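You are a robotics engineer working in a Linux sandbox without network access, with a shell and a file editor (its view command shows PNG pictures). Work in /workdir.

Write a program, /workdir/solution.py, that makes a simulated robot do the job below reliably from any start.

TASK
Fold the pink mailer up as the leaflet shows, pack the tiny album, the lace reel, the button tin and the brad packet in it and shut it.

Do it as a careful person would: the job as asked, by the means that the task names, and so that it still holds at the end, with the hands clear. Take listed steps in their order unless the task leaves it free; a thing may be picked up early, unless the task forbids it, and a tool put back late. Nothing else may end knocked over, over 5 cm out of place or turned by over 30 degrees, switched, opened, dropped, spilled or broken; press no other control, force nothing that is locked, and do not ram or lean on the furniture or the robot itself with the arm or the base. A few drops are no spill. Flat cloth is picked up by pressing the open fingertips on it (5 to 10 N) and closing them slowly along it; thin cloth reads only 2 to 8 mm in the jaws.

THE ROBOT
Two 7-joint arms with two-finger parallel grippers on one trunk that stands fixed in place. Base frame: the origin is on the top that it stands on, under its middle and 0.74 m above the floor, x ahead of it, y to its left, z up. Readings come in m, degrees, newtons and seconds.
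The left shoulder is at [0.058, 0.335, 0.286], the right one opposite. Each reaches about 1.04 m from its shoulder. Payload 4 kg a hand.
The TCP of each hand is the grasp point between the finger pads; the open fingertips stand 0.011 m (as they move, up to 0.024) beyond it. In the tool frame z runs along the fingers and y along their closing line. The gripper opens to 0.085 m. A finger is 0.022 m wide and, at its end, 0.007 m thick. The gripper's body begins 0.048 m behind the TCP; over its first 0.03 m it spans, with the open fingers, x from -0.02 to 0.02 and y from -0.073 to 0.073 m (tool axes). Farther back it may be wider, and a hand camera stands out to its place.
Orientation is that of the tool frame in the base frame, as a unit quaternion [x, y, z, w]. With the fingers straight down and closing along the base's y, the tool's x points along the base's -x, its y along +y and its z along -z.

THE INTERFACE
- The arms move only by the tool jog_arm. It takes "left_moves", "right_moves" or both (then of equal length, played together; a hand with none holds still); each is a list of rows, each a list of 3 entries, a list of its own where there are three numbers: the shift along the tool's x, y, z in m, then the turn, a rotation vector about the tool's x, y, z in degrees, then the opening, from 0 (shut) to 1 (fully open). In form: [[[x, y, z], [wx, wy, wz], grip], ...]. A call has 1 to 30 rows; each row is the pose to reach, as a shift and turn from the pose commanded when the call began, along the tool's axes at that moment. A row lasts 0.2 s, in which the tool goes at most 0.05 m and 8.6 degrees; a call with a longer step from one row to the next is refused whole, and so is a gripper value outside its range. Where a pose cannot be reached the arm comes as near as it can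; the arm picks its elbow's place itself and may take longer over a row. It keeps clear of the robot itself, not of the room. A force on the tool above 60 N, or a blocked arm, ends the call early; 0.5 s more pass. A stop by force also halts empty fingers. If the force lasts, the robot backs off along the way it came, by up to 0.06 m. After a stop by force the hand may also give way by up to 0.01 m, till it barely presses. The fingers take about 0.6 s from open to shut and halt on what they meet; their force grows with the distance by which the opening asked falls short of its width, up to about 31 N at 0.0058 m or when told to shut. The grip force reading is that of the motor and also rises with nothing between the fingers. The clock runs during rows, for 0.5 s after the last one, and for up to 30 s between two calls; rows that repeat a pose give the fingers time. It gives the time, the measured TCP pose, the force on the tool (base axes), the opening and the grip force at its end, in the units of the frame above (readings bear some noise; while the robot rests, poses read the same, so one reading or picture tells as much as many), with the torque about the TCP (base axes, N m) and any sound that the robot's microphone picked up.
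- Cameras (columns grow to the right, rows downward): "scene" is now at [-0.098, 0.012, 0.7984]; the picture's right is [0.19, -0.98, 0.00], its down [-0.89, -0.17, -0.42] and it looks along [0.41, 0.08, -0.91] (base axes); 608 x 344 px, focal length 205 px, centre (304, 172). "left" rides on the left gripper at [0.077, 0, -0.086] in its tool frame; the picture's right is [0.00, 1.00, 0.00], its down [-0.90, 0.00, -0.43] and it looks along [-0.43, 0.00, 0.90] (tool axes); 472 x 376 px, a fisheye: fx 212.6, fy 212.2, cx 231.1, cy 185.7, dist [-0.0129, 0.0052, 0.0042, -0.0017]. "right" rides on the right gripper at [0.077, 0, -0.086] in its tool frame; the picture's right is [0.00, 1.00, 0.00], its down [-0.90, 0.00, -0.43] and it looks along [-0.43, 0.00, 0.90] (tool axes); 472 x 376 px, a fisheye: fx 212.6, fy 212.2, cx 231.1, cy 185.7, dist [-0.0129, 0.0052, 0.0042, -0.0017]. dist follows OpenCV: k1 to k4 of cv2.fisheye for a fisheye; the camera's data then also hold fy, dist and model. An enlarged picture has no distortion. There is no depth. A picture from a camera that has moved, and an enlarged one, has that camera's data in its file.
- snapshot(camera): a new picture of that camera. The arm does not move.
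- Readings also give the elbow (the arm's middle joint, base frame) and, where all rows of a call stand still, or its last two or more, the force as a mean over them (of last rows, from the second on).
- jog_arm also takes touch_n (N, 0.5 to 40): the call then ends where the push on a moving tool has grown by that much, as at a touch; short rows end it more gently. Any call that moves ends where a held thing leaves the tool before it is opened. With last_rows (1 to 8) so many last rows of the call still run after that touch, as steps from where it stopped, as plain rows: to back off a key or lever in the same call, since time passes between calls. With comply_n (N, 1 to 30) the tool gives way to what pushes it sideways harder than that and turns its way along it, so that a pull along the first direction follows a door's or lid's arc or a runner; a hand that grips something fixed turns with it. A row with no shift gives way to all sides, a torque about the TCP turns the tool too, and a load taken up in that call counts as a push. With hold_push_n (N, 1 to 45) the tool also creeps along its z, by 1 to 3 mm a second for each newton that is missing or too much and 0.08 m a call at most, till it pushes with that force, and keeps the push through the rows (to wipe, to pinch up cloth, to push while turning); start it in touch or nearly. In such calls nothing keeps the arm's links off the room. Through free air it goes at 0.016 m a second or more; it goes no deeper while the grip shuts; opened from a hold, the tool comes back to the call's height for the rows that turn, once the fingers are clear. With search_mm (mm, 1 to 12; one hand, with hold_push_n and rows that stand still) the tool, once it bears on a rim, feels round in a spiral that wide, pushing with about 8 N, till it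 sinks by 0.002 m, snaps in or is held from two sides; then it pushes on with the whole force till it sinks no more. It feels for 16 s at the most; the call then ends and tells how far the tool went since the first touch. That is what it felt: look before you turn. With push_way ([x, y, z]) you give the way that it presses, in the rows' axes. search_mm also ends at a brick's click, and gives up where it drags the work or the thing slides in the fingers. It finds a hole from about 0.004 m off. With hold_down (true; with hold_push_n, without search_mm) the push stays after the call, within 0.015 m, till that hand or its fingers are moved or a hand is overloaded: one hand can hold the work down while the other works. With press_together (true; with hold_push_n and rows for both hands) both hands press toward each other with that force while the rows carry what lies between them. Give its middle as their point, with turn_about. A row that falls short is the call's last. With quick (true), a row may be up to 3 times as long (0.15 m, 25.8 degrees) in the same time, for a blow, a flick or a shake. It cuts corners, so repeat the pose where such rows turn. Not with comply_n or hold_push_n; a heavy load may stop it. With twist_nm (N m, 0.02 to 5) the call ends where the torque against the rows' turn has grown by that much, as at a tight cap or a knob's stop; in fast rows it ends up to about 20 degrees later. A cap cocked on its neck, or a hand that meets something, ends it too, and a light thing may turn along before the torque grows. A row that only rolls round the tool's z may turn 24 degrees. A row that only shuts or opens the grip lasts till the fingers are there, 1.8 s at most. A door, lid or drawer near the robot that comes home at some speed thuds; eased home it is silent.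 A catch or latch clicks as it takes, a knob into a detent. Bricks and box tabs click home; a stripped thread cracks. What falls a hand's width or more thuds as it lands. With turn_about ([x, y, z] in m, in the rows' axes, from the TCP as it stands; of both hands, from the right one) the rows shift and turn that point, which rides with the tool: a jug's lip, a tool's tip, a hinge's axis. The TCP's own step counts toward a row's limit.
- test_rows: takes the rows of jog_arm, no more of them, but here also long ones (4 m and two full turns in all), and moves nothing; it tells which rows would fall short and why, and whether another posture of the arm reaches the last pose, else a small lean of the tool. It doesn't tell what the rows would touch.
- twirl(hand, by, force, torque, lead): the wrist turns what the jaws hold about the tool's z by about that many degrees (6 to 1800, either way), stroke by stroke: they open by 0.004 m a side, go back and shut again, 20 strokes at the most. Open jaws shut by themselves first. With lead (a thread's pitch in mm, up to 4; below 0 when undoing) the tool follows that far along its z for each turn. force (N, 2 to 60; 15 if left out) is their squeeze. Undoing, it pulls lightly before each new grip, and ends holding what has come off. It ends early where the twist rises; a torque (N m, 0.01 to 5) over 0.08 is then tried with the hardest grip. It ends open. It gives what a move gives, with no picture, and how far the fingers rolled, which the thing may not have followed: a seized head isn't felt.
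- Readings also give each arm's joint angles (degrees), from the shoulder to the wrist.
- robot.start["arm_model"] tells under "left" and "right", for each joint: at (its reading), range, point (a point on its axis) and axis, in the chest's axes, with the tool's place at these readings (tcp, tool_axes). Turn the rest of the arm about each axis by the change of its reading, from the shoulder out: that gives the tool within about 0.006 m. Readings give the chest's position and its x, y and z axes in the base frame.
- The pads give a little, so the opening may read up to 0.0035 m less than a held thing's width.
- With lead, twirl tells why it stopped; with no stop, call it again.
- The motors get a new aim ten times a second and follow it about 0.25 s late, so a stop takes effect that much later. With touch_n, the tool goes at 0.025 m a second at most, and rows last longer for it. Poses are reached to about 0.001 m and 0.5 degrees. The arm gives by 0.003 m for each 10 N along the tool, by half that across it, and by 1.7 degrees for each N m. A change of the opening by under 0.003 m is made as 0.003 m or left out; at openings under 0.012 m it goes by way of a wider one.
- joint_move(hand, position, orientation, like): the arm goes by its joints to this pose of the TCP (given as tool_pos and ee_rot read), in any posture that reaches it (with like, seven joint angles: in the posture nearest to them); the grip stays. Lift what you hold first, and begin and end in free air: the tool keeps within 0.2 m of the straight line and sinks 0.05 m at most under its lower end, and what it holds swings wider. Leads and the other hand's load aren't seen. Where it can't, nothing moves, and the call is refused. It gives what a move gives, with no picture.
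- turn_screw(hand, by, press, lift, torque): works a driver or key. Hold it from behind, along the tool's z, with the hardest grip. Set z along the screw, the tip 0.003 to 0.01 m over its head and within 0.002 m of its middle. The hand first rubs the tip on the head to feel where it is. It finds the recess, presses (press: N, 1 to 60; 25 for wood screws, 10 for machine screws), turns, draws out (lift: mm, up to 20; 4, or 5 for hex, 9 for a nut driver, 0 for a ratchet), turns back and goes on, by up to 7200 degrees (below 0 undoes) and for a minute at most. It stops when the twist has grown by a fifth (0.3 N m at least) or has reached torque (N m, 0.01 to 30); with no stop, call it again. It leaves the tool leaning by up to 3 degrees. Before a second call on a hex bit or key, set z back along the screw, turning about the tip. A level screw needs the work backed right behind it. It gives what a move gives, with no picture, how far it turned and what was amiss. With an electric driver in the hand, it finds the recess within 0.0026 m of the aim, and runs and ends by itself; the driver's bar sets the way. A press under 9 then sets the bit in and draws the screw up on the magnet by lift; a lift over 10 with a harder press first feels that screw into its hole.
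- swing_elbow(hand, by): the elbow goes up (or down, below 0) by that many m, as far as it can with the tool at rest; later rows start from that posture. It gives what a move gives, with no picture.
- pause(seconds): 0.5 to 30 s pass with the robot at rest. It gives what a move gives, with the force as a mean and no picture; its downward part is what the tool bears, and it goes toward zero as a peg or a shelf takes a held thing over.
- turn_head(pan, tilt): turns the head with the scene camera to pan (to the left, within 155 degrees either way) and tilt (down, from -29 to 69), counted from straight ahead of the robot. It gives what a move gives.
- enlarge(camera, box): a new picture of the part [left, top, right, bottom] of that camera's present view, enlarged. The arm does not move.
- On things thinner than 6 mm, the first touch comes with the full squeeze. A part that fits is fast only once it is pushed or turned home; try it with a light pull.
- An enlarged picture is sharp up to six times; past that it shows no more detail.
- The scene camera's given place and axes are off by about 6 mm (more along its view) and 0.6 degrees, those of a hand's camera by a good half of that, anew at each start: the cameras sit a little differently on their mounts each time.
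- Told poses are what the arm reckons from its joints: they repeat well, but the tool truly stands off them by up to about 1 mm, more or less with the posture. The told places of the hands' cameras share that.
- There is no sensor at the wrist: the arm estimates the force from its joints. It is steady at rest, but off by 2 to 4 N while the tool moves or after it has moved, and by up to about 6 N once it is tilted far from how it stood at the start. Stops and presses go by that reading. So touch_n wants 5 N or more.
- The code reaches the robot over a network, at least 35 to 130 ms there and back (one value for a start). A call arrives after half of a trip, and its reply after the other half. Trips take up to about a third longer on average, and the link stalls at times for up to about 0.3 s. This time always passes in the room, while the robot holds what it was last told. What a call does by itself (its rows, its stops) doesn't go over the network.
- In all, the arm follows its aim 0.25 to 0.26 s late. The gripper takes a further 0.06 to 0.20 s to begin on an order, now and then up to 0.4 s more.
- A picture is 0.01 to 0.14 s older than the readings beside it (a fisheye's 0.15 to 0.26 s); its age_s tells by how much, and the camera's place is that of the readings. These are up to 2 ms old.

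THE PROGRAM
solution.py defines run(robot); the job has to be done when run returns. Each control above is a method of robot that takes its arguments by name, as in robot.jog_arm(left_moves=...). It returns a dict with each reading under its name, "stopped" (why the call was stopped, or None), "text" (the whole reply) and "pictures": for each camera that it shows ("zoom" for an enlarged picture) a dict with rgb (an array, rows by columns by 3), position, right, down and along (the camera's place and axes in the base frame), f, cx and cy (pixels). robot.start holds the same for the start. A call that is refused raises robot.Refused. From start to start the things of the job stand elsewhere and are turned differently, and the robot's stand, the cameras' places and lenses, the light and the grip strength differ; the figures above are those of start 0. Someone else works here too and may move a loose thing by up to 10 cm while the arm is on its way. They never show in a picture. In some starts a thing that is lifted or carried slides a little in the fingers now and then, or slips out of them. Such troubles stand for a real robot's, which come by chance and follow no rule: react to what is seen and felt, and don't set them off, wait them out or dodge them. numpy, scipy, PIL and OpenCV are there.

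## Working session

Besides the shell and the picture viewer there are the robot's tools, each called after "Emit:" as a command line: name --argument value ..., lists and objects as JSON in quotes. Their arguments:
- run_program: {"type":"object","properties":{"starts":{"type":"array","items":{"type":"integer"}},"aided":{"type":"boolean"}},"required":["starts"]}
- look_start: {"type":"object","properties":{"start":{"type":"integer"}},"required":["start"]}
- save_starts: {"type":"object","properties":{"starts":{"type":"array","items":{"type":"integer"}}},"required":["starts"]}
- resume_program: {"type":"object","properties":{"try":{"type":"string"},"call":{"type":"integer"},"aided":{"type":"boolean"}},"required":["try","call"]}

Start 0 reads:
time_s: 0.0
left_tool_pos: [0.4532, 0.2995, 0.244]
left_ee_rot: [0.0, 1.0, 0.0, 0.0]
left_ft_force: [0.0, 0.0, 0.0]
left_torque: [0.0, 0.0, 0.0]
left_width: 0.0851
left_gripper_force: 0.1
left_joint angles: [-27.1, 20.6, -42.2, 99.5, 15.0, 65.7, 160.5]
left_elbow: [0.1849, 0.402, 0.6809]
right_tool_pos: [0.4497, -0.0949, 0.2781]
right_ee_rot: [0.0, 1.0, 0.0, 0.0]
right_ft_force: [0.0, 0.0, 0.0]
right_torque: [0.0, 0.0, 0.0]
right_width: 0.0851
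right_gripper_force: 0.1
right_joint angles: [10.9, 24.5, -30.3, 84.3, 12.5, 74.5, 137.8]
right_elbow: [0.2299, -0.3041, 0.6698]
chest position: [0.0001, -0.0, 0.2859]
chest axes: [[1.0, -0.0002, 0.0], [0.0002, 1.0, 0.0], [0.0, 0.0, 1.0]]
head pan, tilt: [11.0, 65.0]
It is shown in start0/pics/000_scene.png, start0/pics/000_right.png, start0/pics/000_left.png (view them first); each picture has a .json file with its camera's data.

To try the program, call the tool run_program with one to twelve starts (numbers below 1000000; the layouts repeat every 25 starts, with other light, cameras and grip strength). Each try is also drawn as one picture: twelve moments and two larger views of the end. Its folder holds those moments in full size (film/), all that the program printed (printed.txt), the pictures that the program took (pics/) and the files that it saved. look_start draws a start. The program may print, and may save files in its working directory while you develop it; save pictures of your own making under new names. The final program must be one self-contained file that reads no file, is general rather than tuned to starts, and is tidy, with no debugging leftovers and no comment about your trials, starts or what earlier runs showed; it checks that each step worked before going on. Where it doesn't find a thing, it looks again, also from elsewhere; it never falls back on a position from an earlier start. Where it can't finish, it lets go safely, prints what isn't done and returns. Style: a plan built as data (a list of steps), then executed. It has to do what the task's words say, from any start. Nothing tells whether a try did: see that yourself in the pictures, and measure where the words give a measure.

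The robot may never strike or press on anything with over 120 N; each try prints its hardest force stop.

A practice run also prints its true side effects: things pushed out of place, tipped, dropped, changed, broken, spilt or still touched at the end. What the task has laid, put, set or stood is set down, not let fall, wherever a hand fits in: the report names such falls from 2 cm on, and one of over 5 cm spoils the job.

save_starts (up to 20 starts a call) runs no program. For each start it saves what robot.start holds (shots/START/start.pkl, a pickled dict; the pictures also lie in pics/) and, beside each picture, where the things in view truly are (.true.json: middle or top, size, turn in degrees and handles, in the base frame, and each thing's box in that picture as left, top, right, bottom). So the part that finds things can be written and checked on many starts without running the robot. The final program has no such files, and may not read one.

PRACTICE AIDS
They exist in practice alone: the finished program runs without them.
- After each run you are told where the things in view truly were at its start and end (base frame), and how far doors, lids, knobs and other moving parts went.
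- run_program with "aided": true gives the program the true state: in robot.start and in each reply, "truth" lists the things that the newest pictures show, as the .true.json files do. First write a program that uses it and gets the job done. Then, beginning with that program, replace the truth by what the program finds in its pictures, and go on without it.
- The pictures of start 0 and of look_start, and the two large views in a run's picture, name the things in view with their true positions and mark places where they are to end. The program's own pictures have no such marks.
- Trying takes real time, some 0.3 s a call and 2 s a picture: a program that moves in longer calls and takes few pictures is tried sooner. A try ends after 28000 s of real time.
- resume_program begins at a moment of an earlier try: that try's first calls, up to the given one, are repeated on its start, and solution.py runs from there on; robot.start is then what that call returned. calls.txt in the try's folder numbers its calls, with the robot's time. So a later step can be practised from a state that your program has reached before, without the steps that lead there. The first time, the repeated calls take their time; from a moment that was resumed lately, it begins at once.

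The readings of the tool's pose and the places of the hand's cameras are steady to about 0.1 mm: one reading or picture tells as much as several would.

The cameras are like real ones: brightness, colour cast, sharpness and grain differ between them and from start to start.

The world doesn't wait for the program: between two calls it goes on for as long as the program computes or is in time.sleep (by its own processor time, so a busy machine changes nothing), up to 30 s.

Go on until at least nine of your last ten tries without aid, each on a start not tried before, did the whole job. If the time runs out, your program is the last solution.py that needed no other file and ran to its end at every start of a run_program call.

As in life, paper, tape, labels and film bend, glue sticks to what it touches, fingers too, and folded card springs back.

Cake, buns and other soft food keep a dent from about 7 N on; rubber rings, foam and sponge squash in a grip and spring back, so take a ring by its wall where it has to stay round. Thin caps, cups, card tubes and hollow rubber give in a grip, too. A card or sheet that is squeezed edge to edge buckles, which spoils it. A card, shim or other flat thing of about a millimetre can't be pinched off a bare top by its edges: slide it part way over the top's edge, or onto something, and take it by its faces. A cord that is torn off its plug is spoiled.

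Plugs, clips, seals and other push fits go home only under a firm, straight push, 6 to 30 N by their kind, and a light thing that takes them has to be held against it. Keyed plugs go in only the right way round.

```bash
cd /workdir; ls -laR . | head -50; cat start0/pics/*.json; nproc; free -g; python3 -V
```

```text
.:
total 16
drwxr-xr-x  4 agent agent 4096 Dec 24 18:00 .
drwxr-xr-x 22 root  root  4096 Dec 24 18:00 ..
drwxr-xr-x  2 agent agent 4096 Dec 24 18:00 pics
drwxr-xr-x  3 agent agent 4096 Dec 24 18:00 start0

./pics:
total 8
drwxr-xr-x 2 agent agent 4096 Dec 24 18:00 .
drwxr-xr-x 4 agent agent 4096 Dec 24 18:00 ..

./start0:
total 12
drwxr-xr-x 3 agent agent 4096 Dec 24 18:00 .
drwxr-xr-x 4 agent agent 4096 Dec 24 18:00 ..
drwxr-xr-x 2 agent agent 4096 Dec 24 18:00 pics

./start0/pics:
total 944
drwxr-xr-x 2 agent agent   4096 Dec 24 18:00 .
drwxr-xr-x 3 agent agent   4096 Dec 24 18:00 ..
-rw-r--r-- 1 agent agent    271 Jan  1  1970 000_left.json
-rw-r--r-- 1 agent agent 295333 Jan  1  1970 000_left.png
-rw-r--r-- 1 agent agent    273 Jan  1  1970 000_right.json
-rw-r--r-- 1 agent agent 284950 Jan  1  1970 000_right.png
-rw-r--r-- 1 agent agent    197 Jan  1  1970 000_scene.json
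-rw-r--r-- 1 agent agent 356748 Jan  1  1970 000_scene.png
{"position": [0.3767, 0.2997, 0.3304], "right": [0.0013, 1.0, 0.0017], "down": [0.9026, -0.0019, 0.4303], "along": [0.4303, 0.001, -0.9026], "f": 212.6, "cx": 231.1, "cy": 185.7, "fy": 212.2, "dist": [-0.0129, 0.0052, 0.0042, -0.0017], "model": "fisheye", "age_s": 0.178}{"position": [0.3733, -0.0946, 0.3647], "right": [0.0005, 1.0, 0.0019], "down": [0.9026, -0.0013, 0.4304], "along": [0.4304, 0.0015, -0.9026], "f": 212.6, "cx": 231.1, "cy": 185.7, "fy": 212.2, "dist": [-0.0129, 0.0052, 0.0042, -0.0017], "model": "fisheye", "age_s": 0.212}{"position": [-0.098, 0.012, 0.7984], "right": [0.1901, -0.9818, 0.0], "down": [-0.8898, -0.1723, -0.4225], "along": [0.4148, 0.0803, -0.9063], "f": 205.2, "cx": 304.0, "cy": 172.0, "age_s": 0.038}2
               total        used        free      shared  buff/cache   available
Mem:               3           0           3           0           0           3
Swap:              0           0           0
Python 3.13.15
```

View /workdir/start0/pics/000_scene.png

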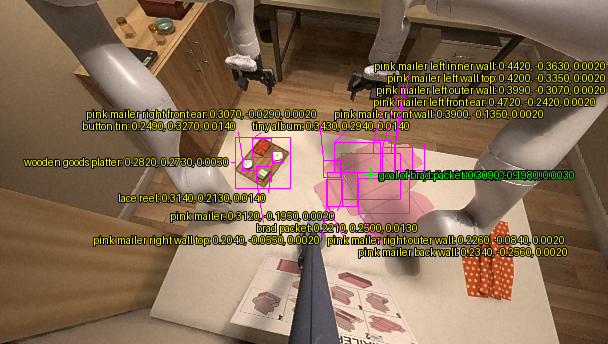

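View /workdir/start0/pics/000_left.png

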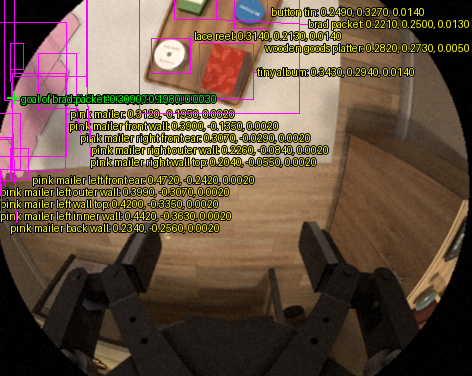

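View /workdir/start0/pics/000_right.png

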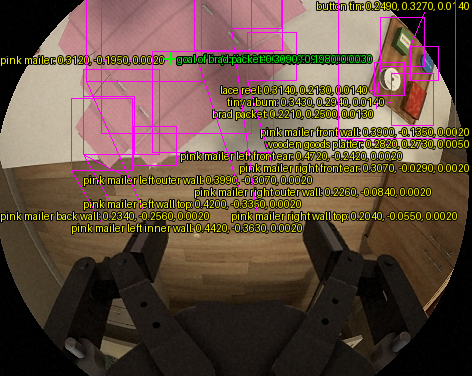

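Emit:
save_starts --starts '[0,1,2,3,4,5,6,7,8,9,10,11,12,13,14,15,16,17,18,19]'

```text
shots/0: start.pkl, pics/000_scene.true.json, pics/000_right.true.json, pics/000_left.true.json
shots/1: start.pkl, pics/000_scene.true.json, pics/000_right.true.json, pics/000_left.true.json
shots/2: start.pkl, pics/000_scene.true.json, pics/000_right.true.json, pics/000_left.true.json
shots/3: start.pkl, pics/000_scene.true.json, pics/000_right.true.json, pics/000_left.true.json
shots/4: start.pkl, pics/000_scene.true.json, pics/000_right.true.json, pics/000_left.true.json
shots/5: start.pkl, pics/000_scene.true.json, pics/000_right.true.json, pics/000_left.true.json
shots/6: start.pkl, pics/000_scene.true.json, pics/000_right.true.json, pics/000_left.true.json
shots/7: start.pkl, pics/000_scene.true.json, pics/000_right.true.json, pics/000_left.true.json
shots/8: start.pkl, pics/000_scene.true.json, pics/000_right.true.json, pics/000_left.true.json
shots/9: start.pkl, pics/000_scene.true.json, pics/000_right.true.json, pics/000_left.true.json
shots/10: start.pkl, pics/000_scene.true.json, pics/000_right.true.json, pics/000_left.true.json
shots/11: start.pkl, pics/000_scene.true.json, pics/000_right.true.json, pics/000_left.true.json
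shots/12: start.pkl, pics/000_scene.true.json, pics/000_right.true.json, pics/000_left.true.json
shots/13: start.pkl, pics/000_scene.true.json, pics/000_right.true.json, pics/000_left.true.json
shots/14: start.pkl, pics/000_scene.true.json, pics/000_right.true.json, pics/000_left.true.json
shots/15: start.pkl, pics/000_scene.true.json, pics/000_right.true.json, pics/000_left.true.json
shots/16: start.pkl, pics/000_scene.true.json, pics/000_right.true.json, pics/000_left.true.json
shots/17: start.pkl, pics/000_scene.true.json, pics/000_right.true.json, pics/000_left.true.json
shots/18: start.pkl, pics/000_scene.true.json, pics/000_right.true.json, pics/000_left.true.json
shots/19: start.pkl, pics/000_scene.true.json, pics/000_right.true.json, pics/000_left.true.json
```

Emit:
look_start --start 1

```text
time_s: 0.0
left_tool_pos: [0.4537, 0.3652, 0.3422]
left_ee_rot: [0.0, 1.0, 0.0, 0.001]
left_ft_force: [0.0, 0.0, 0.0]
left_torque: [0.0, 0.0, 0.0]
left_width: 0.0853
left_gripper_force: 0.2
left_joint angles: [120.8, -41.0, 80.5, 88.6, 40.7, 97.2, 142.9]
left_elbow: [0.2081, 0.5571, 0.608]
right_tool_pos: [0.3756, 0.0206, 0.2676]
right_ee_rot: [0.0, 1.0, 0.0, 0.0]
right_ft_force: [0.0, 0.0, 0.0]
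right_torque: [0.0, 0.0, 0.0]
right_width: 0.0853
right_gripper_force: 0.1
right_joint angles: [46.1, 24.1, -2.6, 83.1, 1.1, 72.8, 131.1]
right_elbow: [0.1832, -0.2101, 0.67]
chest position: [-0.0, 0.0001, 0.2857]
chest axes: [[1.0, -0.0002, 0.0], [0.0002, 1.0, 0.0], [0.0, 0.0, 1.0]]
head pan, tilt: [9.1, 66.0]
pictures: runs/002_start1/pics/000_scene.png, runs/002_start1/pics/000_right.png, runs/002_start1/pics/000_left.png
```

```bash
cd /workdir; ls -R shots/0 runs; cat shots/0/pics/000_scene.true.json; echo; python3 -c "
import pickle
d=pickle.load(open('shots/0/start.pkl','rb'))
for k,v in d.items():
    if k!='pictures': print(k,':',v)
print({k:list(v) for k,v in d['pictures'].items()})
"
```

```text
runs:
002_start1

runs/002_start1:
pics

runs/002_start1/pics:
000_left.json
000_left.png
000_right.json
000_right.png
000_scene.json
000_scene.png

shots/0:
pics
start.pkl

shots/0/pics:
000_left.json
000_left.png
000_left.true.json
000_right.json
000_right.png
000_right.true.json
000_scene.json
000_scene.png
000_scene.true.json
{"time_s": 0.0, "things": [{"name": "pink mailer", "centre": [0.312, -0.195, 0.002], "size": [0.216, 0.133, 0.003], "yaw": 128.0, "tilt": 0, "foot_top_z": [0.0, 0.003], "box": [341, 153, 400, 199]}, {"name": "tiny album", "centre": [0.343, 0.294, 0.014], "size": [0.054, 0.07, 0.02], "yaw": -107.0, "tilt": 0, "foot_top_z": [0.004, 0.024], "box": [252, 138, 271, 157]}, {"name": "pink mailer inside", "top": [0.309, -0.198, 0.003], "size": [0.172, 0.106], "yaw": 128.0}, {"name": "lace reel", "centre": [0.314, 0.213, 0.014], "size": [0.046, 0.046, 0.019], "yaw": -110.0, "tilt": 0, "foot_top_z": [0.004, 0.023], "box": [272, 151, 283, 162]}, {"name": "button tin", "centre": [0.249, 0.327, 0.014], "size": [0.044, 0.044, 0.019], "yaw": -118.0, "tilt":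 0, "foot_top_z": [0.004, 0.023], "box": [242, 159, 253, 170]}, {"name": "brad packet", "centre": [0.221, 0.25, 0.013], "size": [0.036, 0.052, 0.018], "yaw": -114.0, "tilt": 0, "foot_top_z": [0.004, 0.022], "box": [256, 166, 271, 181]}, {"name": "pink mailer front wall", "centre": [0.39, -0.135, 0.002], "moves": "turns", "axis": [0.61, -0.79, 0.0], "pivot": [0.365, -0.155, 0.002], "now": 0.0, "shut_open": [90.0, 0.0], "box": [334, 142, 380, 172]}, {"name": "wooden goods platter", "centre": [0.282, 0.273, 0.005], "size": [0.16, 0.2, 0.009], "yaw": -110.0, "tilt": 0, "foot_top_z": [0.0, 0.009], "box": [235, 137, 290, 188]}, {"name": "pink mailer left front ear", "centre": [0.472, -0.242, 0.002], "handles": [[0.484, -0.264, 0.002]], "moves": "turns", "axis": [-0.79, -0.61, 0.0], "pivot": [0.455, -0.217, 0.002], "now": -0.0, "shut_open": [90.0, 0.0], "box": [373, 140, 391, 153]}, {"name": "pink mailer right front ear", "centre": [0.307, -0.029, 0.002], "handles": [[0.289, -0.012, 0.002]], "moves": "turns", "axis": [0.79, 0.61, 0.0], "pivot": [0.327, -0.051, 0.002], "now": -0.0, "shut_open": [90.0, 0.0], "box": [323, 160, 340, 177]}, {"name": "pink mailer left outer wall", "centre": [0.399, -0.307, 0.002], "moves": "turns", "axis": [-0.79, -0.61, 0.0], "pivot": [0.379, -0.281, 0.002], "now": 0.0, "shut_open": [90.0, 0.0], "box": [382, 147, 412, 177]}, {"name": "pink mailer right outer wall", "centre": [0.226, -0.084, 0.002], "moves": "turns", "axis": [0.79, 0.61, 0.0], "pivot": [0.246, -0.11, 0.002], "now": 0.0, "shut_open": [90.0, 0.0], "box": [327, 172, 357, 206]}, {"name": "pink mailer left wall top", "centre": [0.42, -0.335, 0.002], "moves": "turns", "axis": [-0.79, -0.61, 0.0], "pivot": [0.418, -0.332, 0.002], "now": 0.0, "shut_open": [90.0, 0.0], "box": [394, 147, 412,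 170]}, {"name": "pink mailer right wall top", "centre": [0.204, -0.055, 0.002], "moves": "turns", "axis": [0.79, 0.61, 0.0], "pivot": [0.206, -0.058, 0.002], "now": 0.0, "shut_open": [90.0, 0.0], "box": [326, 179, 342, 206]}, {"name": "pink mailer left inner wall", "centre": [0.442, -0.363, 0.002], "handles": [[0.457, -0.382, 0.002]], "moves": "turns", "axis": [-0.79, -0.61, 0.0], "pivot": [0.422, -0.338, 0.002], "now": 0.0, "shut_open": [90.0, 0.0], "box": [395, 143, 424, 170]}, {"name": "pink mailer back wall", "centre": [0.234, -0.256, 0.002], "moves": "turns", "axis": [-0.61, 0.79, 0.0], "pivot": [0.26, -0.236, 0.002], "now": -0.0, "shut_open": [90.0, 0.0], "box": [358, 178, 409, 213]}]}
stopped : None
text : time_s: 0.0
left_tool_pos: [0.4532, 0.2995, 0.244]
left_ee_rot: [0.0, 1.0, 0.0, 0.0]
left_ft_force: [0.0, 0.0, 0.0]
left_torque: [0.0, 0.0, 0.0]
left_width: 0.0851
left_gripper_force: 0.1
left_joint angles: [-27.1, 20.6, -42.2, 99.5, 15.0, 65.7, 160.5]
left_elbow: [0.1849, 0.402, 0.6809]
right_tool_pos: [0.4497, -0.0949, 0.2781]
right_ee_rot: [0.0, 1.0, 0.0, 0.0]
right_ft_force: [0.0, 0.0, 0.0]
right_torque: [0.0, 0.0, 0.0]
right_width: 0.0851
right_gripper_force: 0.1
right_joint angles: [10.9, 24.5, -30.3, 84.3, 12.5, 74.5, 137.8]
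right_elbow: [0.2299, -0.3041, 0.6698]
chest position: [0.0001, -0.0, 0.2859]
chest axes: [[1.0, -0.0002, 0.0], [0.0002, 1.0, 0.0], [0.0, 0.0, 1.0]]
head pan, tilt: [11.0, 65.0]
time_s : 0.0
left_tool_pos : [0.4532, 0.2995, 0.244]
left_ee_rot : [0.0, 1.0, 0.0, 0.0]
left_ft_force : [0.0, 0.0, 0.0]
left_torque : [0.0, 0.0, 0.0]
left_width : 0.0851
left_gripper_force : 0.1
left_joint angles : [-27.1, 20.6, -42.2, 99.5, 15.0, 65.7, 160.5]
left_elbow : [0.1849, 0.402, 0.6809]
right_tool_pos : [0.4497, -0.0949, 0.2781]
right_ee_rot : [0.0, 1.0, 0.0, 0.0]
right_ft_force : [0.0, 0.0, 0.0]
right_torque : [0.0, 0.0, 0.0]
right_width : 0.0851
right_gripper_force : 0.1
right_joint angles : [10.9, 24.5, -30.3, 84.3, 12.5, 74.5, 137.8]
right_elbow : [0.2299, -0.3041, 0.6698]
chest position : [0.0001, -0.0, 0.2859]
chest axes : [[1.0, -0.0002, 0.0], [0.0002, 1.0, 0.0], [0.0, 0.0, 1.0]]
head pan, tilt : [11.0, 65.0]
arm_model : {'left': {'at': [-27.15, 20.55, -42.25, 99.53, 15.0, 65.71, 160.5], 'range': [[-175.0, 175.0], [-126.0, 126.0], [-175.0, 175.0], [2.0, 145.0], [-175.0, 175.0], [-117.0, 117.0], [-175.0, 175.0]], 'point': [[0.06, 0.33, -0.1283], [0.0575, 0.3348, 0.0], [0.1204, 0.3742, 0.197], [0.1847, 0.4018, 0.3955], [0.3623, 0.3323, 0.3113], [0.4532, 0.2998, 0.2677], [0.4532, 0.2997, 0.1003]], 'axis': [[0.0, 0.0, -1.0], [-0.4563, 0.8899, 0.0], [0.3124, 0.1602, 0.9364], [0.2225, 0.9459, -0.236], [0.8591, -0.3047, -0.4113], [0.3342, 0.9425, -0.0001], [-0.0001, -0.0001, -1.0]], 'slides': [False, False, False, False, False, False, False], 'tcp': [0.4532, 0.2996, -0.0418], 'tool_axes': [[-1.0, 0.0005, 0.0001], [0.0005, 1.0, -0.0001], [-0.0001, -0.0001, -1.0]]}, 'right': {'at': [10.86, 24.49, -30.31, 84.34, 12.54, 74.55, 137.76], 'range': [[-175.0, 175.0], [-126.0, 126.0], [-175.0, 175.0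], [2.0, 145.0], [-175.0, 175.0], [-117.0, 117.0], [-175.0, 175.0]], 'point': [[0.06, -0.33, -0.1283], [0.061, -0.3353, 0.0], [0.1479, -0.3251, 0.1915], [0.2296, -0.3038, 0.3843], [0.3743, -0.1639, 0.3301], [0.4498, -0.0951, 0.3019], [0.4497, -0.0949, 0.1344]], 'axis': [[0.0, 0.0, 1.0], [-0.1884, 0.9821, 0.0], [-0.4071, -0.0781, -0.9101], [-0.6138, 0.7613, 0.2092], [-0.7133, -0.6483, 0.2664], [-0.6726, 0.74, -0.0001], [-0.0001, 0.0, 1.0]], 'slides': [False, False, False, False, False, False, False], 'tcp': [0.4497, -0.0949, -0.0076], 'tool_axes': [[-1.0, -0.0004, -0.0001], [-0.0004, 1.0, 0.0], [0.0001, 0.0, -1.0]]}}
{'scene': ['position', 'right', 'down', 'along', 'f', 'cx', 'cy', 'age_s', 'rgb'], 'right': ['position', 'right', 'down', 'along', 'f', 'cx', 'cy', 'fy', 'dist', 'model', 'age_s', 'rgb'], 'left': ['position', 'right', 'down', 'along', 'f', 'cx', 'cy', 'fy', 'dist', 'model', 'age_s', 'rgb']}
```

View /workdir/runs/002_start1/pics/000_scene.png

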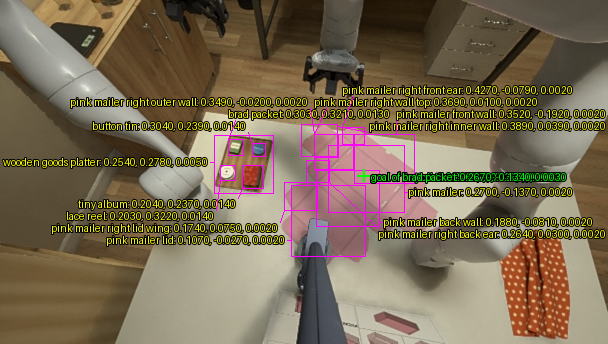

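```bash
cd /workdir; cat > montage.py <<'E'
import pickle,numpy as np,cv2,json,sys
ims=[]
for s in range(20):
    d=pickle.load(open(f'shots/{s}/start.pkl','rb'))
    im=d['pictures']['scene']['rgb'][:,:,::-1].copy()
    cv2.putText(im,str(s),(5,20),0,0.7,(0,255,255),2)
    ims.append(im)
    T={}
    for c in ['scene','left','right']:
        for t in json.load(open(f'shots/{s}/pics/000_{c}.true.json'))['things']: T[t['name']]=t
    m=T['pink mailer']; p=T.get('wooden goods platter')
    print(s,m['centre'],m['size'],m['yaw'],T['pink mailer inside']['size'],'plat',p and (p['centre'],p['yaw']), d['head pan, tilt'], [n for n in T if 'pink' not in n and n not in('tiny album','lace reel','button tin','brad packet','wooden goods platter')])
    print('    ',[(n,T[n]['size'],T[n]['yaw']) for n in ('tiny album','lace reel','button tin','brad packet') if n in T])
for k in range(2):
    a=ims[k*10:k*10+10]+[np.zeros_like(ims[0])]*2
    cv2.imwrite(f'pics/m{k}.png',np.vstack([np.hstack(a[i*3:i*3+3]) for i in range(4)]))
E
python3 montage.py
```

```text
0 [0.312, -0.195, 0.002] [0.216, 0.133, 0.003] 128.0 [0.172, 0.106] plat ([0.282, 0.273, 0.005], -110.0) [11.0, 65.0] []
     [('tiny album', [0.054, 0.07, 0.02], -107.0), ('lace reel', [0.046, 0.046, 0.019], -110.0), ('button tin', [0.044, 0.044, 0.019], -118.0), ('brad packet', [0.036, 0.052, 0.018], -114.0)]
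1 [0.27, -0.137, 0.002] [0.216, 0.133, 0.003] 56.0 [0.172, 0.106] plat ([0.254, 0.278, 0.005], 91.0) [9.1, 66.0] []
     [('tiny album', [0.054, 0.07, 0.02], 94.0), ('lace reel', [0.046, 0.046, 0.019], 91.0), ('button tin', [0.044, 0.044, 0.019], 83.0), ('brad packet', [0.036, 0.052, 0.018], 87.0)]
2 [0.346, -0.187, 0.002] [0.216, 0.133, 0.003] 83.0 [0.172, 0.106] plat ([0.26, 0.204, 0.005], -106.0) [4.7, 62.3] []
     [('tiny album', [0.054, 0.07, 0.02], -103.0), ('lace reel', [0.046, 0.046, 0.019], -106.0), ('button tin', [0.044, 0.044, 0.019], -114.0), ('brad packet', [0.036, 0.052, 0.018], -110.0)]
3 [0.372, -0.248, 0.002] [0.216, 0.133, 0.003] 125.0 [0.172, 0.106] plat ([0.219, 0.154, 0.005], -157.0) [11.0, 66.7] []
     [('tiny album', [0.054, 0.07, 0.02], -154.0), ('lace reel', [0.046, 0.046, 0.019], -157.0), ('button tin', [0.044, 0.044, 0.019], -165.0), ('brad packet', [0.036, 0.052, 0.018], -161.0)]
4 [0.289, -0.185, 0.002] [0.216, 0.133, 0.003] 80.0 [0.172, 0.106] plat ([0.316, 0.168, 0.005], 165.0) [1.5, 64.1] []
     [('tiny album', [0.054, 0.07, 0.02], 168.0), ('lace reel', [0.046, 0.046, 0.019], 165.0), ('button tin', [0.044, 0.044, 0.019], 157.0), ('brad packet', [0.036, 0.052, 0.018], 161.0)]
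5 [0.25, -0.165, 0.002] [0.216, 0.133, 0.003] 53.0 [0.172, 0.106] plat ([0.271, 0.281, 0.005], 100.0) [12.4, 67.6] []
     [('tiny album', [0.054, 0.07, 0.02], 103.0), ('lace reel', [0.046, 0.046, 0.019], 100.0), ('button tin', [0.044, 0.044, 0.019], 92.0), ('brad packet', [0.036, 0.052, 0.018], 96.0)]
6 [0.204, -0.138, 0.002] [0.216, 0.133, 0.003] 143.0 [0.172, 0.106] plat ([0.289, 0.338, 0.005], 163.0) [-8.9, 60.1] []
     [('tiny album', [0.054, 0.07, 0.02], 166.0), ('lace reel', [0.046, 0.046, 0.019], 163.0), ('button tin', [0.044, 0.044, 0.019], 155.0), ('brad packet', [0.036, 0.052, 0.018], 159.0)]
7 [0.244, -0.297, 0.002] [0.216, 0.133, 0.003] 88.0 [0.172, 0.106] plat None [-20.1, 68.7] []
     [('tiny album', [0.054, 0.07, 0.02], 89.0), ('lace reel', [0.046, 0.046, 0.019], 86.0), ('button tin', [0.044, 0.044, 0.019], 78.0), ('brad packet', [0.036, 0.052, 0.018], 82.0)]
8 [0.255, -0.185, 0.002] [0.216, 0.133, 0.003] 75.0 [0.172, 0.106] plat ([0.358, 0.174, 0.005], -85.0) [-2.3, 63.7] []
     [('tiny album', [0.054, 0.07, 0.02], -82.0), ('lace reel', [0.046, 0.046, 0.019], -85.0), ('button tin', [0.044, 0.044, 0.019], -93.0), ('brad packet', [0.036, 0.052, 0.018], -89.0)]
9 [0.273, -0.261, 0.002] [0.216, 0.133, 0.003] 69.0 [0.172, 0.106] plat ([0.299, 0.202, 0.005], -152.0) [-22.9, 68.8] []
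     [('tiny album', [0.054, 0.07, 0.02], -149.0), ('lace reel', [0.046, 0.046, 0.019], -152.0), ('button tin', [0.044, 0.044, 0.019], -160.0), ('brad packet', [0.036, 0.052, 0.018], -156.0)]
10 [0.2, -0.165, 0.002] [0.216, 0.133, 0.003] -176.0 [0.172, 0.106] plat ([0.29, 0.104, 0.005], 48.0) [-27.8, 64.2] []
     [('tiny album', [0.054, 0.07, 0.02], 51.0), ('lace reel', [0.046, 0.046, 0.019], 48.0), ('button tin', [0.044, 0.044, 0.019], 40.0), ('brad packet', [0.036, 0.052, 0.018], 44.0)]
11 [0.169, -0.081, 0.002] [0.216, 0.133, 0.003] 37.0 [0.172, 0.106] plat ([0.393, 0.343, 0.005], -104.0) [4.3, 66.7] []
     [('tiny album', [0.054, 0.07, 0.02], -101.0), ('lace reel', [0.046, 0.046, 0.019], -104.0), ('button tin', [0.044, 0.044, 0.019], -112.0), ('brad packet', [0.036, 0.052, 0.018], -108.0)]
12 [0.299, -0.174, 0.002] [0.216, 0.133, 0.003] 65.0 [0.172, 0.106] plat ([0.311, 0.176, 0.005], 76.0) [-17.0, 66.9] []
     [('tiny album', [0.054, 0.07, 0.02], 79.0), ('lace reel', [0.046, 0.046, 0.019], 76.0), ('button tin', [0.044, 0.044, 0.019], 68.0), ('brad packet', [0.036, 0.052, 0.018], 72.0)]
13 [0.298, -0.162, 0.002] [0.216, 0.133, 0.003] 100.0 [0.172, 0.106] plat ([0.285, 0.236, 0.005], 129.0) [1.2, 63.7] []
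     [('tiny album', [0.054, 0.07, 0.02], 132.0), ('lace reel', [0.046, 0.046, 0.019], 129.0), ('button tin', [0.044, 0.044, 0.019], 121.0), ('brad packet', [0.036, 0.052, 0.018], 125.0)]
14 [0.213, -0.074, 0.002] [0.216, 0.133, 0.003] 62.0 [0.172, 0.106] plat ([0.37, 0.344, 0.005], 69.0) [12.5, 65.8] []
     [('tiny album', [0.054, 0.07, 0.02], 72.0), ('lace reel', [0.046, 0.046, 0.019], 69.0), ('button tin', [0.044, 0.044, 0.019], 61.0), ('brad packet', [0.036, 0.052, 0.018], 65.0)]
15 [0.322, -0.129, 0.002] [0.216, 0.133, 0.003] 98.0 [0.172, 0.106] plat ([0.404, 0.224, 0.005], 20.0) [-8.9, 59.8] []
     [('tiny album', [0.054, 0.07, 0.02], 23.0), ('lace reel', [0.046, 0.046, 0.019], 20.0), ('button tin', [0.044, 0.044, 0.019], 12.0), ('brad packet', [0.036, 0.052, 0.018], 16.0)]
16 [0.317, -0.195, 0.002] [0.216, 0.133, 0.003] 88.0 [0.172, 0.106] plat None [7.7, 68.3] []
     [('tiny album', [0.054, 0.07, 0.02], 22.0), ('lace reel', [0.046, 0.046, 0.019], 19.0), ('button tin', [0.044, 0.044, 0.019], 11.0), ('brad packet', [0.036, 0.052, 0.018], 15.0)]
17 [0.257, -0.251, 0.002] [0.216, 0.133, 0.003] 97.0 [0.172, 0.106] plat ([0.154, 0.147, 0.005], 79.0) [11.7, 65.3] []
     [('tiny album', [0.054, 0.07, 0.02], 82.0), ('lace reel', [0.046, 0.046, 0.019], 79.0), ('button tin', [0.044, 0.044, 0.019], 71.0), ('brad packet', [0.036, 0.052, 0.018], 75.0)]
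18 [0.254, -0.181, 0.002] [0.216, 0.133, 0.003] -27.0 [0.172, 0.106] plat ([0.63, -0.127, 0.005], 18.0) [-24.0, 58.5] ['mailer leaflet']
     [('tiny album', [0.054, 0.07, 0.02], 21.0), ('lace reel', [0.046, 0.046, 0.019], 18.0), ('button tin', [0.044, 0.044, 0.019], 10.0), ('brad packet', [0.036, 0.052, 0.018], 14.0)]
19 [0.214, -0.178, 0.002] [0.216, 0.133, 0.003] 79.0 [0.172, 0.106] plat ([0.329, 0.199, 0.005], 179.0) [0.0, 60.1] []
     [('tiny album', [0.054, 0.07, 0.02], -178.0), ('lace reel', [0.046, 0.046, 0.019], 179.0), ('button tin', [0.044, 0.044, 0.019], 171.0), ('brad packet', [0.036, 0.052, 0.018], 175.0)]
```

View /workdir/pics/m0.png

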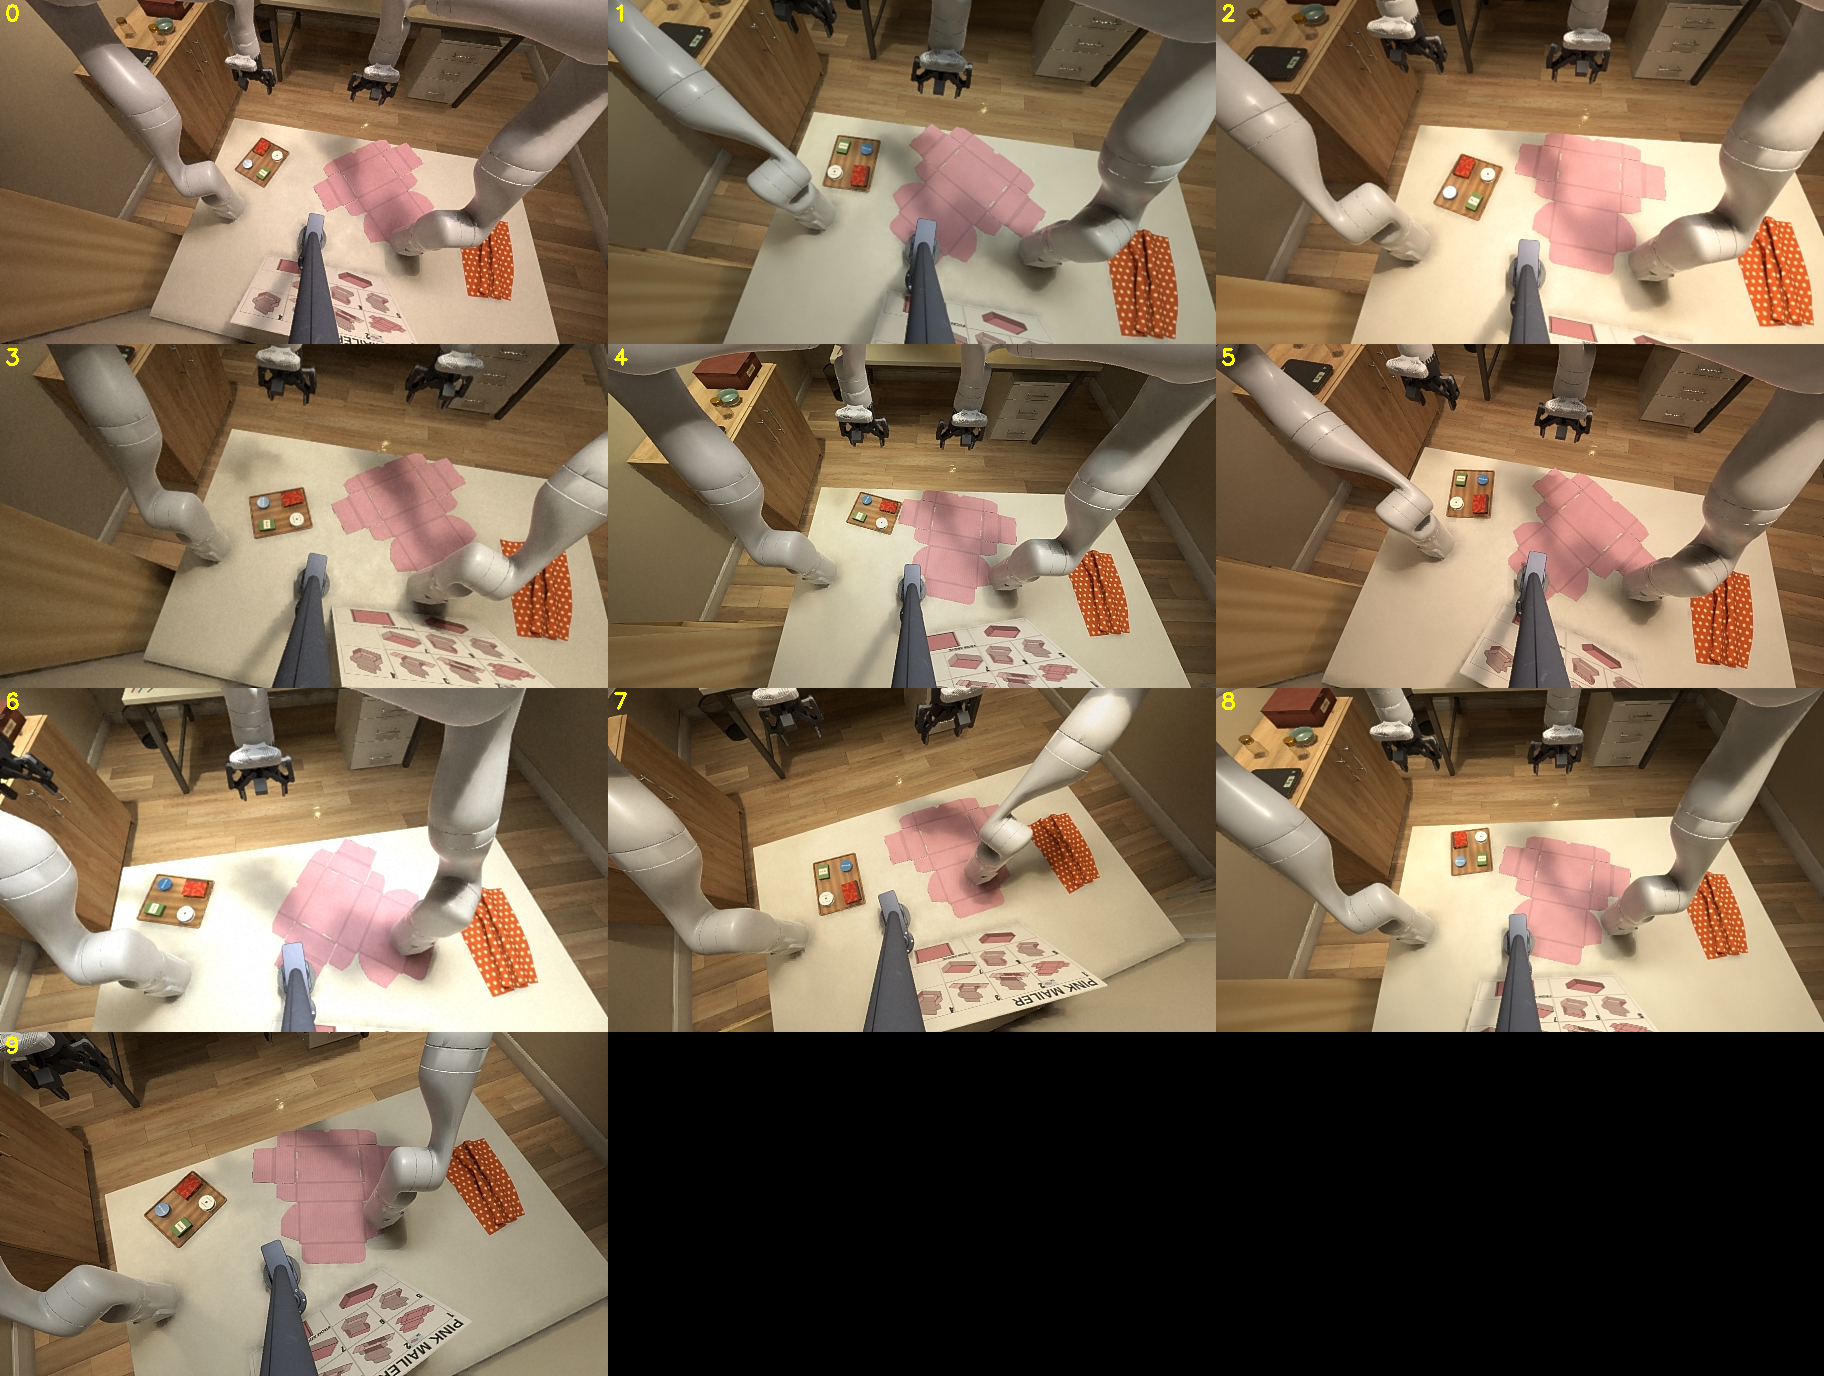

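View /workdir/pics/m1.png

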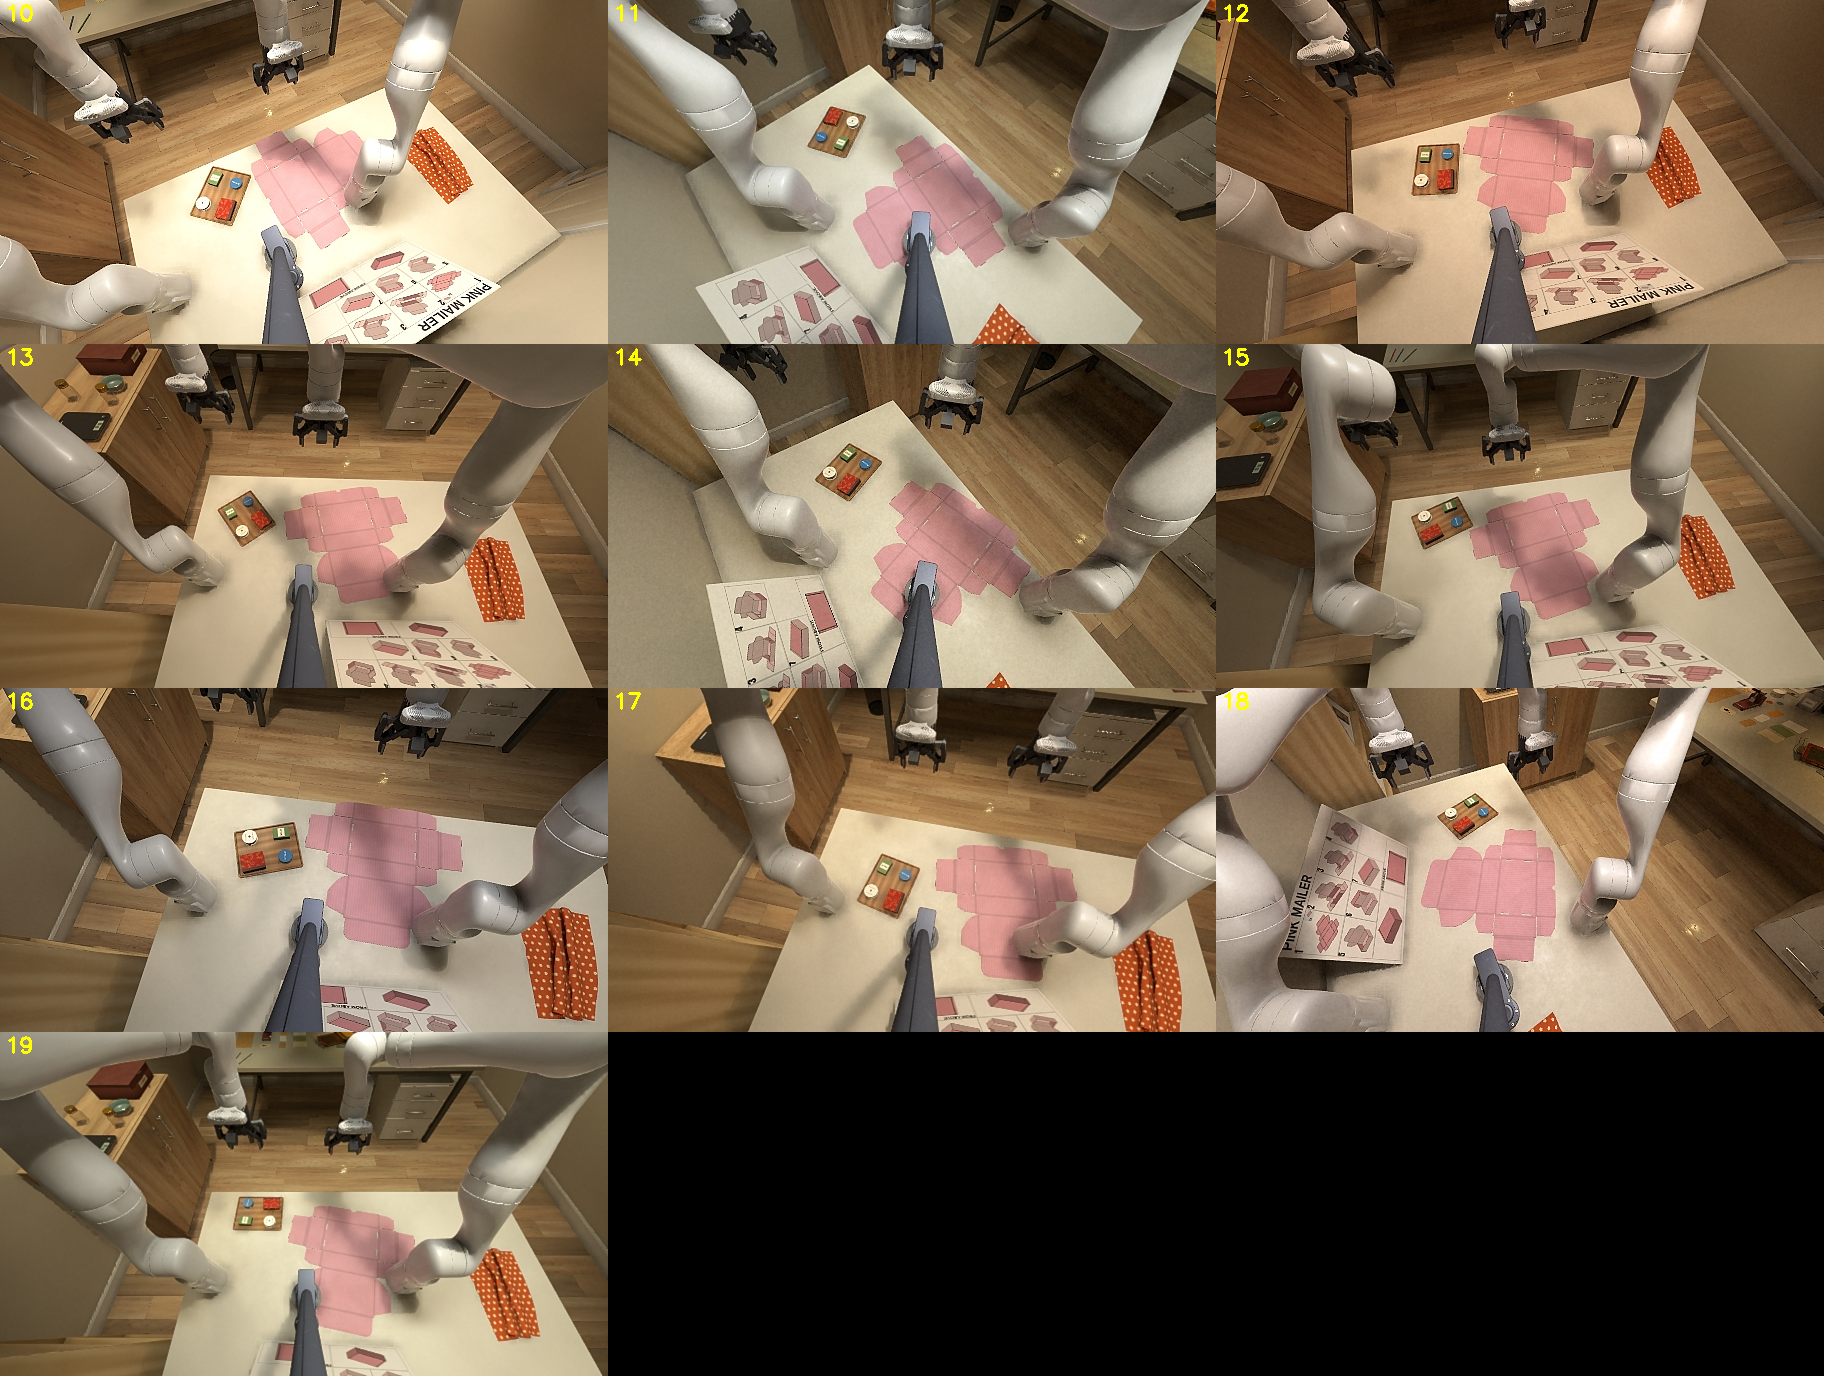

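```bash
cd /workdir; cat > solution.py <<'E'
import numpy as np, json
def run(robot):
    print(json.dumps(robot.start.get('truth')))
    r=robot.enlarge(camera='scene',box=[60,110,200,285])
    print(r['text'])
    print({k:(v if k!='rgb' else v.shape) for k,v in r['pictures']['zoom'].items()})
    for b in ([60,190,130,280],[100,190,200,280],[75,110,150,200],[110,140,200,220],[195,130,355,280],[215,95,295,155]):
        r=robot.enlarge(camera='scene',box=b)
        print(json.dumps(r.get('truth')))
E
```

```text
(no output)
```

Emit:
run_program --starts '[18]' --aided true

```text
start 18: the program ran to its end; ended at 0 s after 7 calls; force stops 0; side effects: none; picture: runs/003_start18/film.png
truly, at the start (base frame, m): pink mailer middle [0.254, -0.181, 0.002], turned -27.0 degrees; tiny album middle [0.576, -0.092, 0.014], turned 21.0 degrees; pink mailer inside top [0.256, -0.177, 0.003], turned -27.0 degrees; lace reel middle [0.657, -0.065, 0.014], turned 18.0 degrees; button tin middle [0.607, -0.187, 0.014], turned 10.0 degrees; brad packet middle [0.685, -0.161, 0.013], turned 14.0 degrees; pink mailer right inner wall middle [0.443, -0.278, 0.002], turned to 0.0 degrees (shut 90.0, open 0.0); pink mailer right wall top middle [0.412, -0.262, 0.002], turned to 0.0 degrees (shut 90.0, open 0.0); pink mailer right outer wall middle [0.38, -0.246, 0.002], turned to 0.0 degrees (shut 90.0, open 0.0); pink mailer right front ear middle [0.33, -0.33, 0.002], turned to -0.0 degrees (shut 90.0, open 0.0); pink mailer right back ear middle [0.419, -0.156, 0.002], turned to 0.0 degrees (shut 90.0, open 0.0); pink mailer right lid wing middle [0.453, -0.061, 0.002], turned to 0.0 degrees (shut 90.0, open 0.0); wooden goods platter middle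 [0.63, -0.127, 0.005], turned 18.0 degrees; pink mailer tuck flap middle [0.387, 0.077, 0.002], turned to -0.0 degrees (shut 90.0, open 0.0); pink mailer lid middle [0.344, -0.006, 0.002], turned to 0.0 degrees (shut 90.0, open 0.0); mailer leaflet middle [0.388, 0.271, 0.133], turned -14.0 degrees
truly, at the end (base frame, m): pink mailer middle [0.254, -0.181, 0.002], turned -27.0 degrees; tiny album middle [0.576, -0.092, 0.014], turned 21.0 degrees; pink mailer inside top [0.256, -0.177, 0.003], turned -27.0 degrees; lace reel middle [0.657, -0.065, 0.014], turned 18.0 degrees; button tin middle [0.607, -0.187, 0.014], turned 10.0 degrees; brad packet middle [0.685, -0.161, 0.013], turned 14.0 degrees; pink mailer right inner wall middle [0.443, -0.278, 0.002], turned to 0.0 degrees (shut 90.0, open 0.0); pink mailer right wall top middle [0.412, -0.262, 0.002], turned to 0.0 degrees (shut 90.0, open 0.0); pink mailer right outer wall middle [0.38, -0.246, 0.002], turned to 0.0 degrees (shut 90.0, open 0.0); pink mailer right front ear middle [0.33, -0.33, 0.002], turned to -0.0 degrees (shut 90.0, open 0.0); pink mailer right back ear middle [0.419, -0.156, 0.002], turned to 0.0 degrees (shut 90.0, open 0.0); pink mailer right lid wing middle [0.453, -0.061, 0.002], turned to 0.0 degrees (shut 90.0, open 0.0); wooden goods platter middle [0.63, -0.127, 0.005], turned 18.0 degrees; pink mailer tuck flap middle [0.387, 0.077, 0.002], turned to -0.0 degrees (shut 90.0, open 0.0); pink mailer lid middle [0.344, -0.006, 0.002], turned to 0.0 degrees (shut 90.0, open 0.0); mailer leaflet middle [0.388, 0.271, 0.133], turned -14.0 degrees
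truly, parts that move: pink mailer right inner wall turns from 90 (shut) to 0 (open) degrees: 0 at the start, 0 to 0 on the way, 0 at the end; pink mailer right wall top turns from 90 (shut) to 0 (open) degrees: 0 at the start, 0 to 0 on the way, 0 at the end; pink mailer right outer wall turns from 90 (shut) to 0 (open) degrees: 0 at the start, 0 to 0 on the way, 0 at the end; pink mailer right front ear turns from 90 (shut) to 0 (open) degrees: -0 at the start, -0 to -0 on the way, -0 at the end; pink mailer right back ear turns from 90 (shut) to 0 (open) degrees: 0 at the start, 0 to 0 on the way, 0 at the end; pink mailer right lid wing turns from 90 (shut) to 0 (open) degrees: 0 at the start, 0 to 0 on the way, 0 at the end; pink mailer tuck flap turns from 90 (shut) to 0 (open) degrees: -0 at the start, -0 to -0 on the way, -0 at the end; pink mailer lid turns from 90 (shut) to 0 (open) degrees: 0 at the start, 0 to 0 on the way, 0 at the end
 inside", "top": [0.256, -0.177, 0.003], "size": [0.172, 0.106], "yaw": -27.0}, {"name": "lace reel", "centre": [0.657, -0.065, 0.014], "size": [0.046, 0.046, 0.019], "yaw": 18.0, "tilt": 0, "foot_top_z": [0.004, 0.023]}, {"name": "button tin", "centre": [0.607, -0.187, 0.014], "size": [0.044, 0.044, 0.019], "yaw": 10.0, "tilt": 0, "foot_top_z": [0.004, 0.023]}, {"name": "brad packet", "centre": [0.685, -0.161, 0.013], "size": [0.036, 0.052, 0.018], "yaw": 14.0, "tilt": 0, "foot_top_z": [0.004, 0.022]}, {"name": "pink mailer right inner wall", "centre": [0.443, -0.278, 0.002], "handles": [[0.465, -0.289, 0.002]], "moves": "turns", "axis": [-0.46, -0.89, 0.0], "pivot": [0.415, -0.263, 0.002], "now": 0.0, "shut_open": [90.0, 0.0]}, {"name": "pink mailer right wall top", "centre": [0.412, -0.262, 0.002], "moves": "turns", "axis":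 [-0.46, -0.89, 0.0], "pivot": [0.408, -0.26, 0.002], "now": 0.0, "shut_open": [90.0, 0.0]}, {"name": "pink mailer right outer wall", "centre": [0.38, -0.246, 0.002], "moves": "turns", "axis": [-0.46, -0.89, 0.0], "pivot": [0.351, -0.231, 0.002], "now": 0.0, "shut_open": [90.0, 0.0]}, {"name": "pink mailer right front ear", "centre": [0.33, -0.33, 0.002], "handles": [[0.353, -0.337, 0.002]], "moves": "turns", "axis": [-0.46, -0.89, 0.0], "pivot": [0.302, -0.318, 0.002], "now": -0.0, "shut_open": [90.0, 0.0]}, {"name": "pink mailer right back ear", "centre": [0.419, -0.156, 0.002], "handles": [[0.439, -0.171, 0.002]], "moves": "turns", "axis": [-0.46, -0.89, 0.0], "pivot": [0.393, -0.14, 0.002], "now": 0.0, "shut_open": [90.0, 0.0]}, {"name": "pink mailer right lid wing", "centre": [0.453, -0.061, 0.002], "handles": [[0.48, -0.059, 0.002]], "moves": "turns", "axis": [-0.46, -0.89, 0.0], "pivot": [0.43, -0.052, 0.002], "now": 0.0, "shut_open": [90.0, 0.0]}, {"name": "wooden goods platter", "centre": [0.63, -0.127, 0.005], "size": [0.16, 0.2, 0.009], "yaw": 18.0, "tilt": 0, "foot_top_z": [0.0, 0.009]}, {"name": "pink mailer tuck flap", "centre": [0.387, 0.077, 0.002], "handles": [[0.397, 0.096, 0.002]], "moves": "turns", "axis": [0.89, -0.46, 0.0], "pivot": [0.374, 0.051, 0.002], "now": -0.0, "shut_open": [90.0, 0.0]}, {"name": "pink mailer lid", "centre": [0.344, -0.006, 0.002], "moves": "turns", "axis": [0.89, -0.46, 0.0], "pivot": [0.315, -0.064, 0.002], "now": 0.0, "shut_open": [90.0, 0.0]}, {"name": "mailer leaflet", "centre": [0.388, 0.271, 0.133], "size": [0.42, 0.193, 0.265], "yaw": -14.0, "tilt": 0, "foot_top_z": [0.0, 0.265]}]
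```

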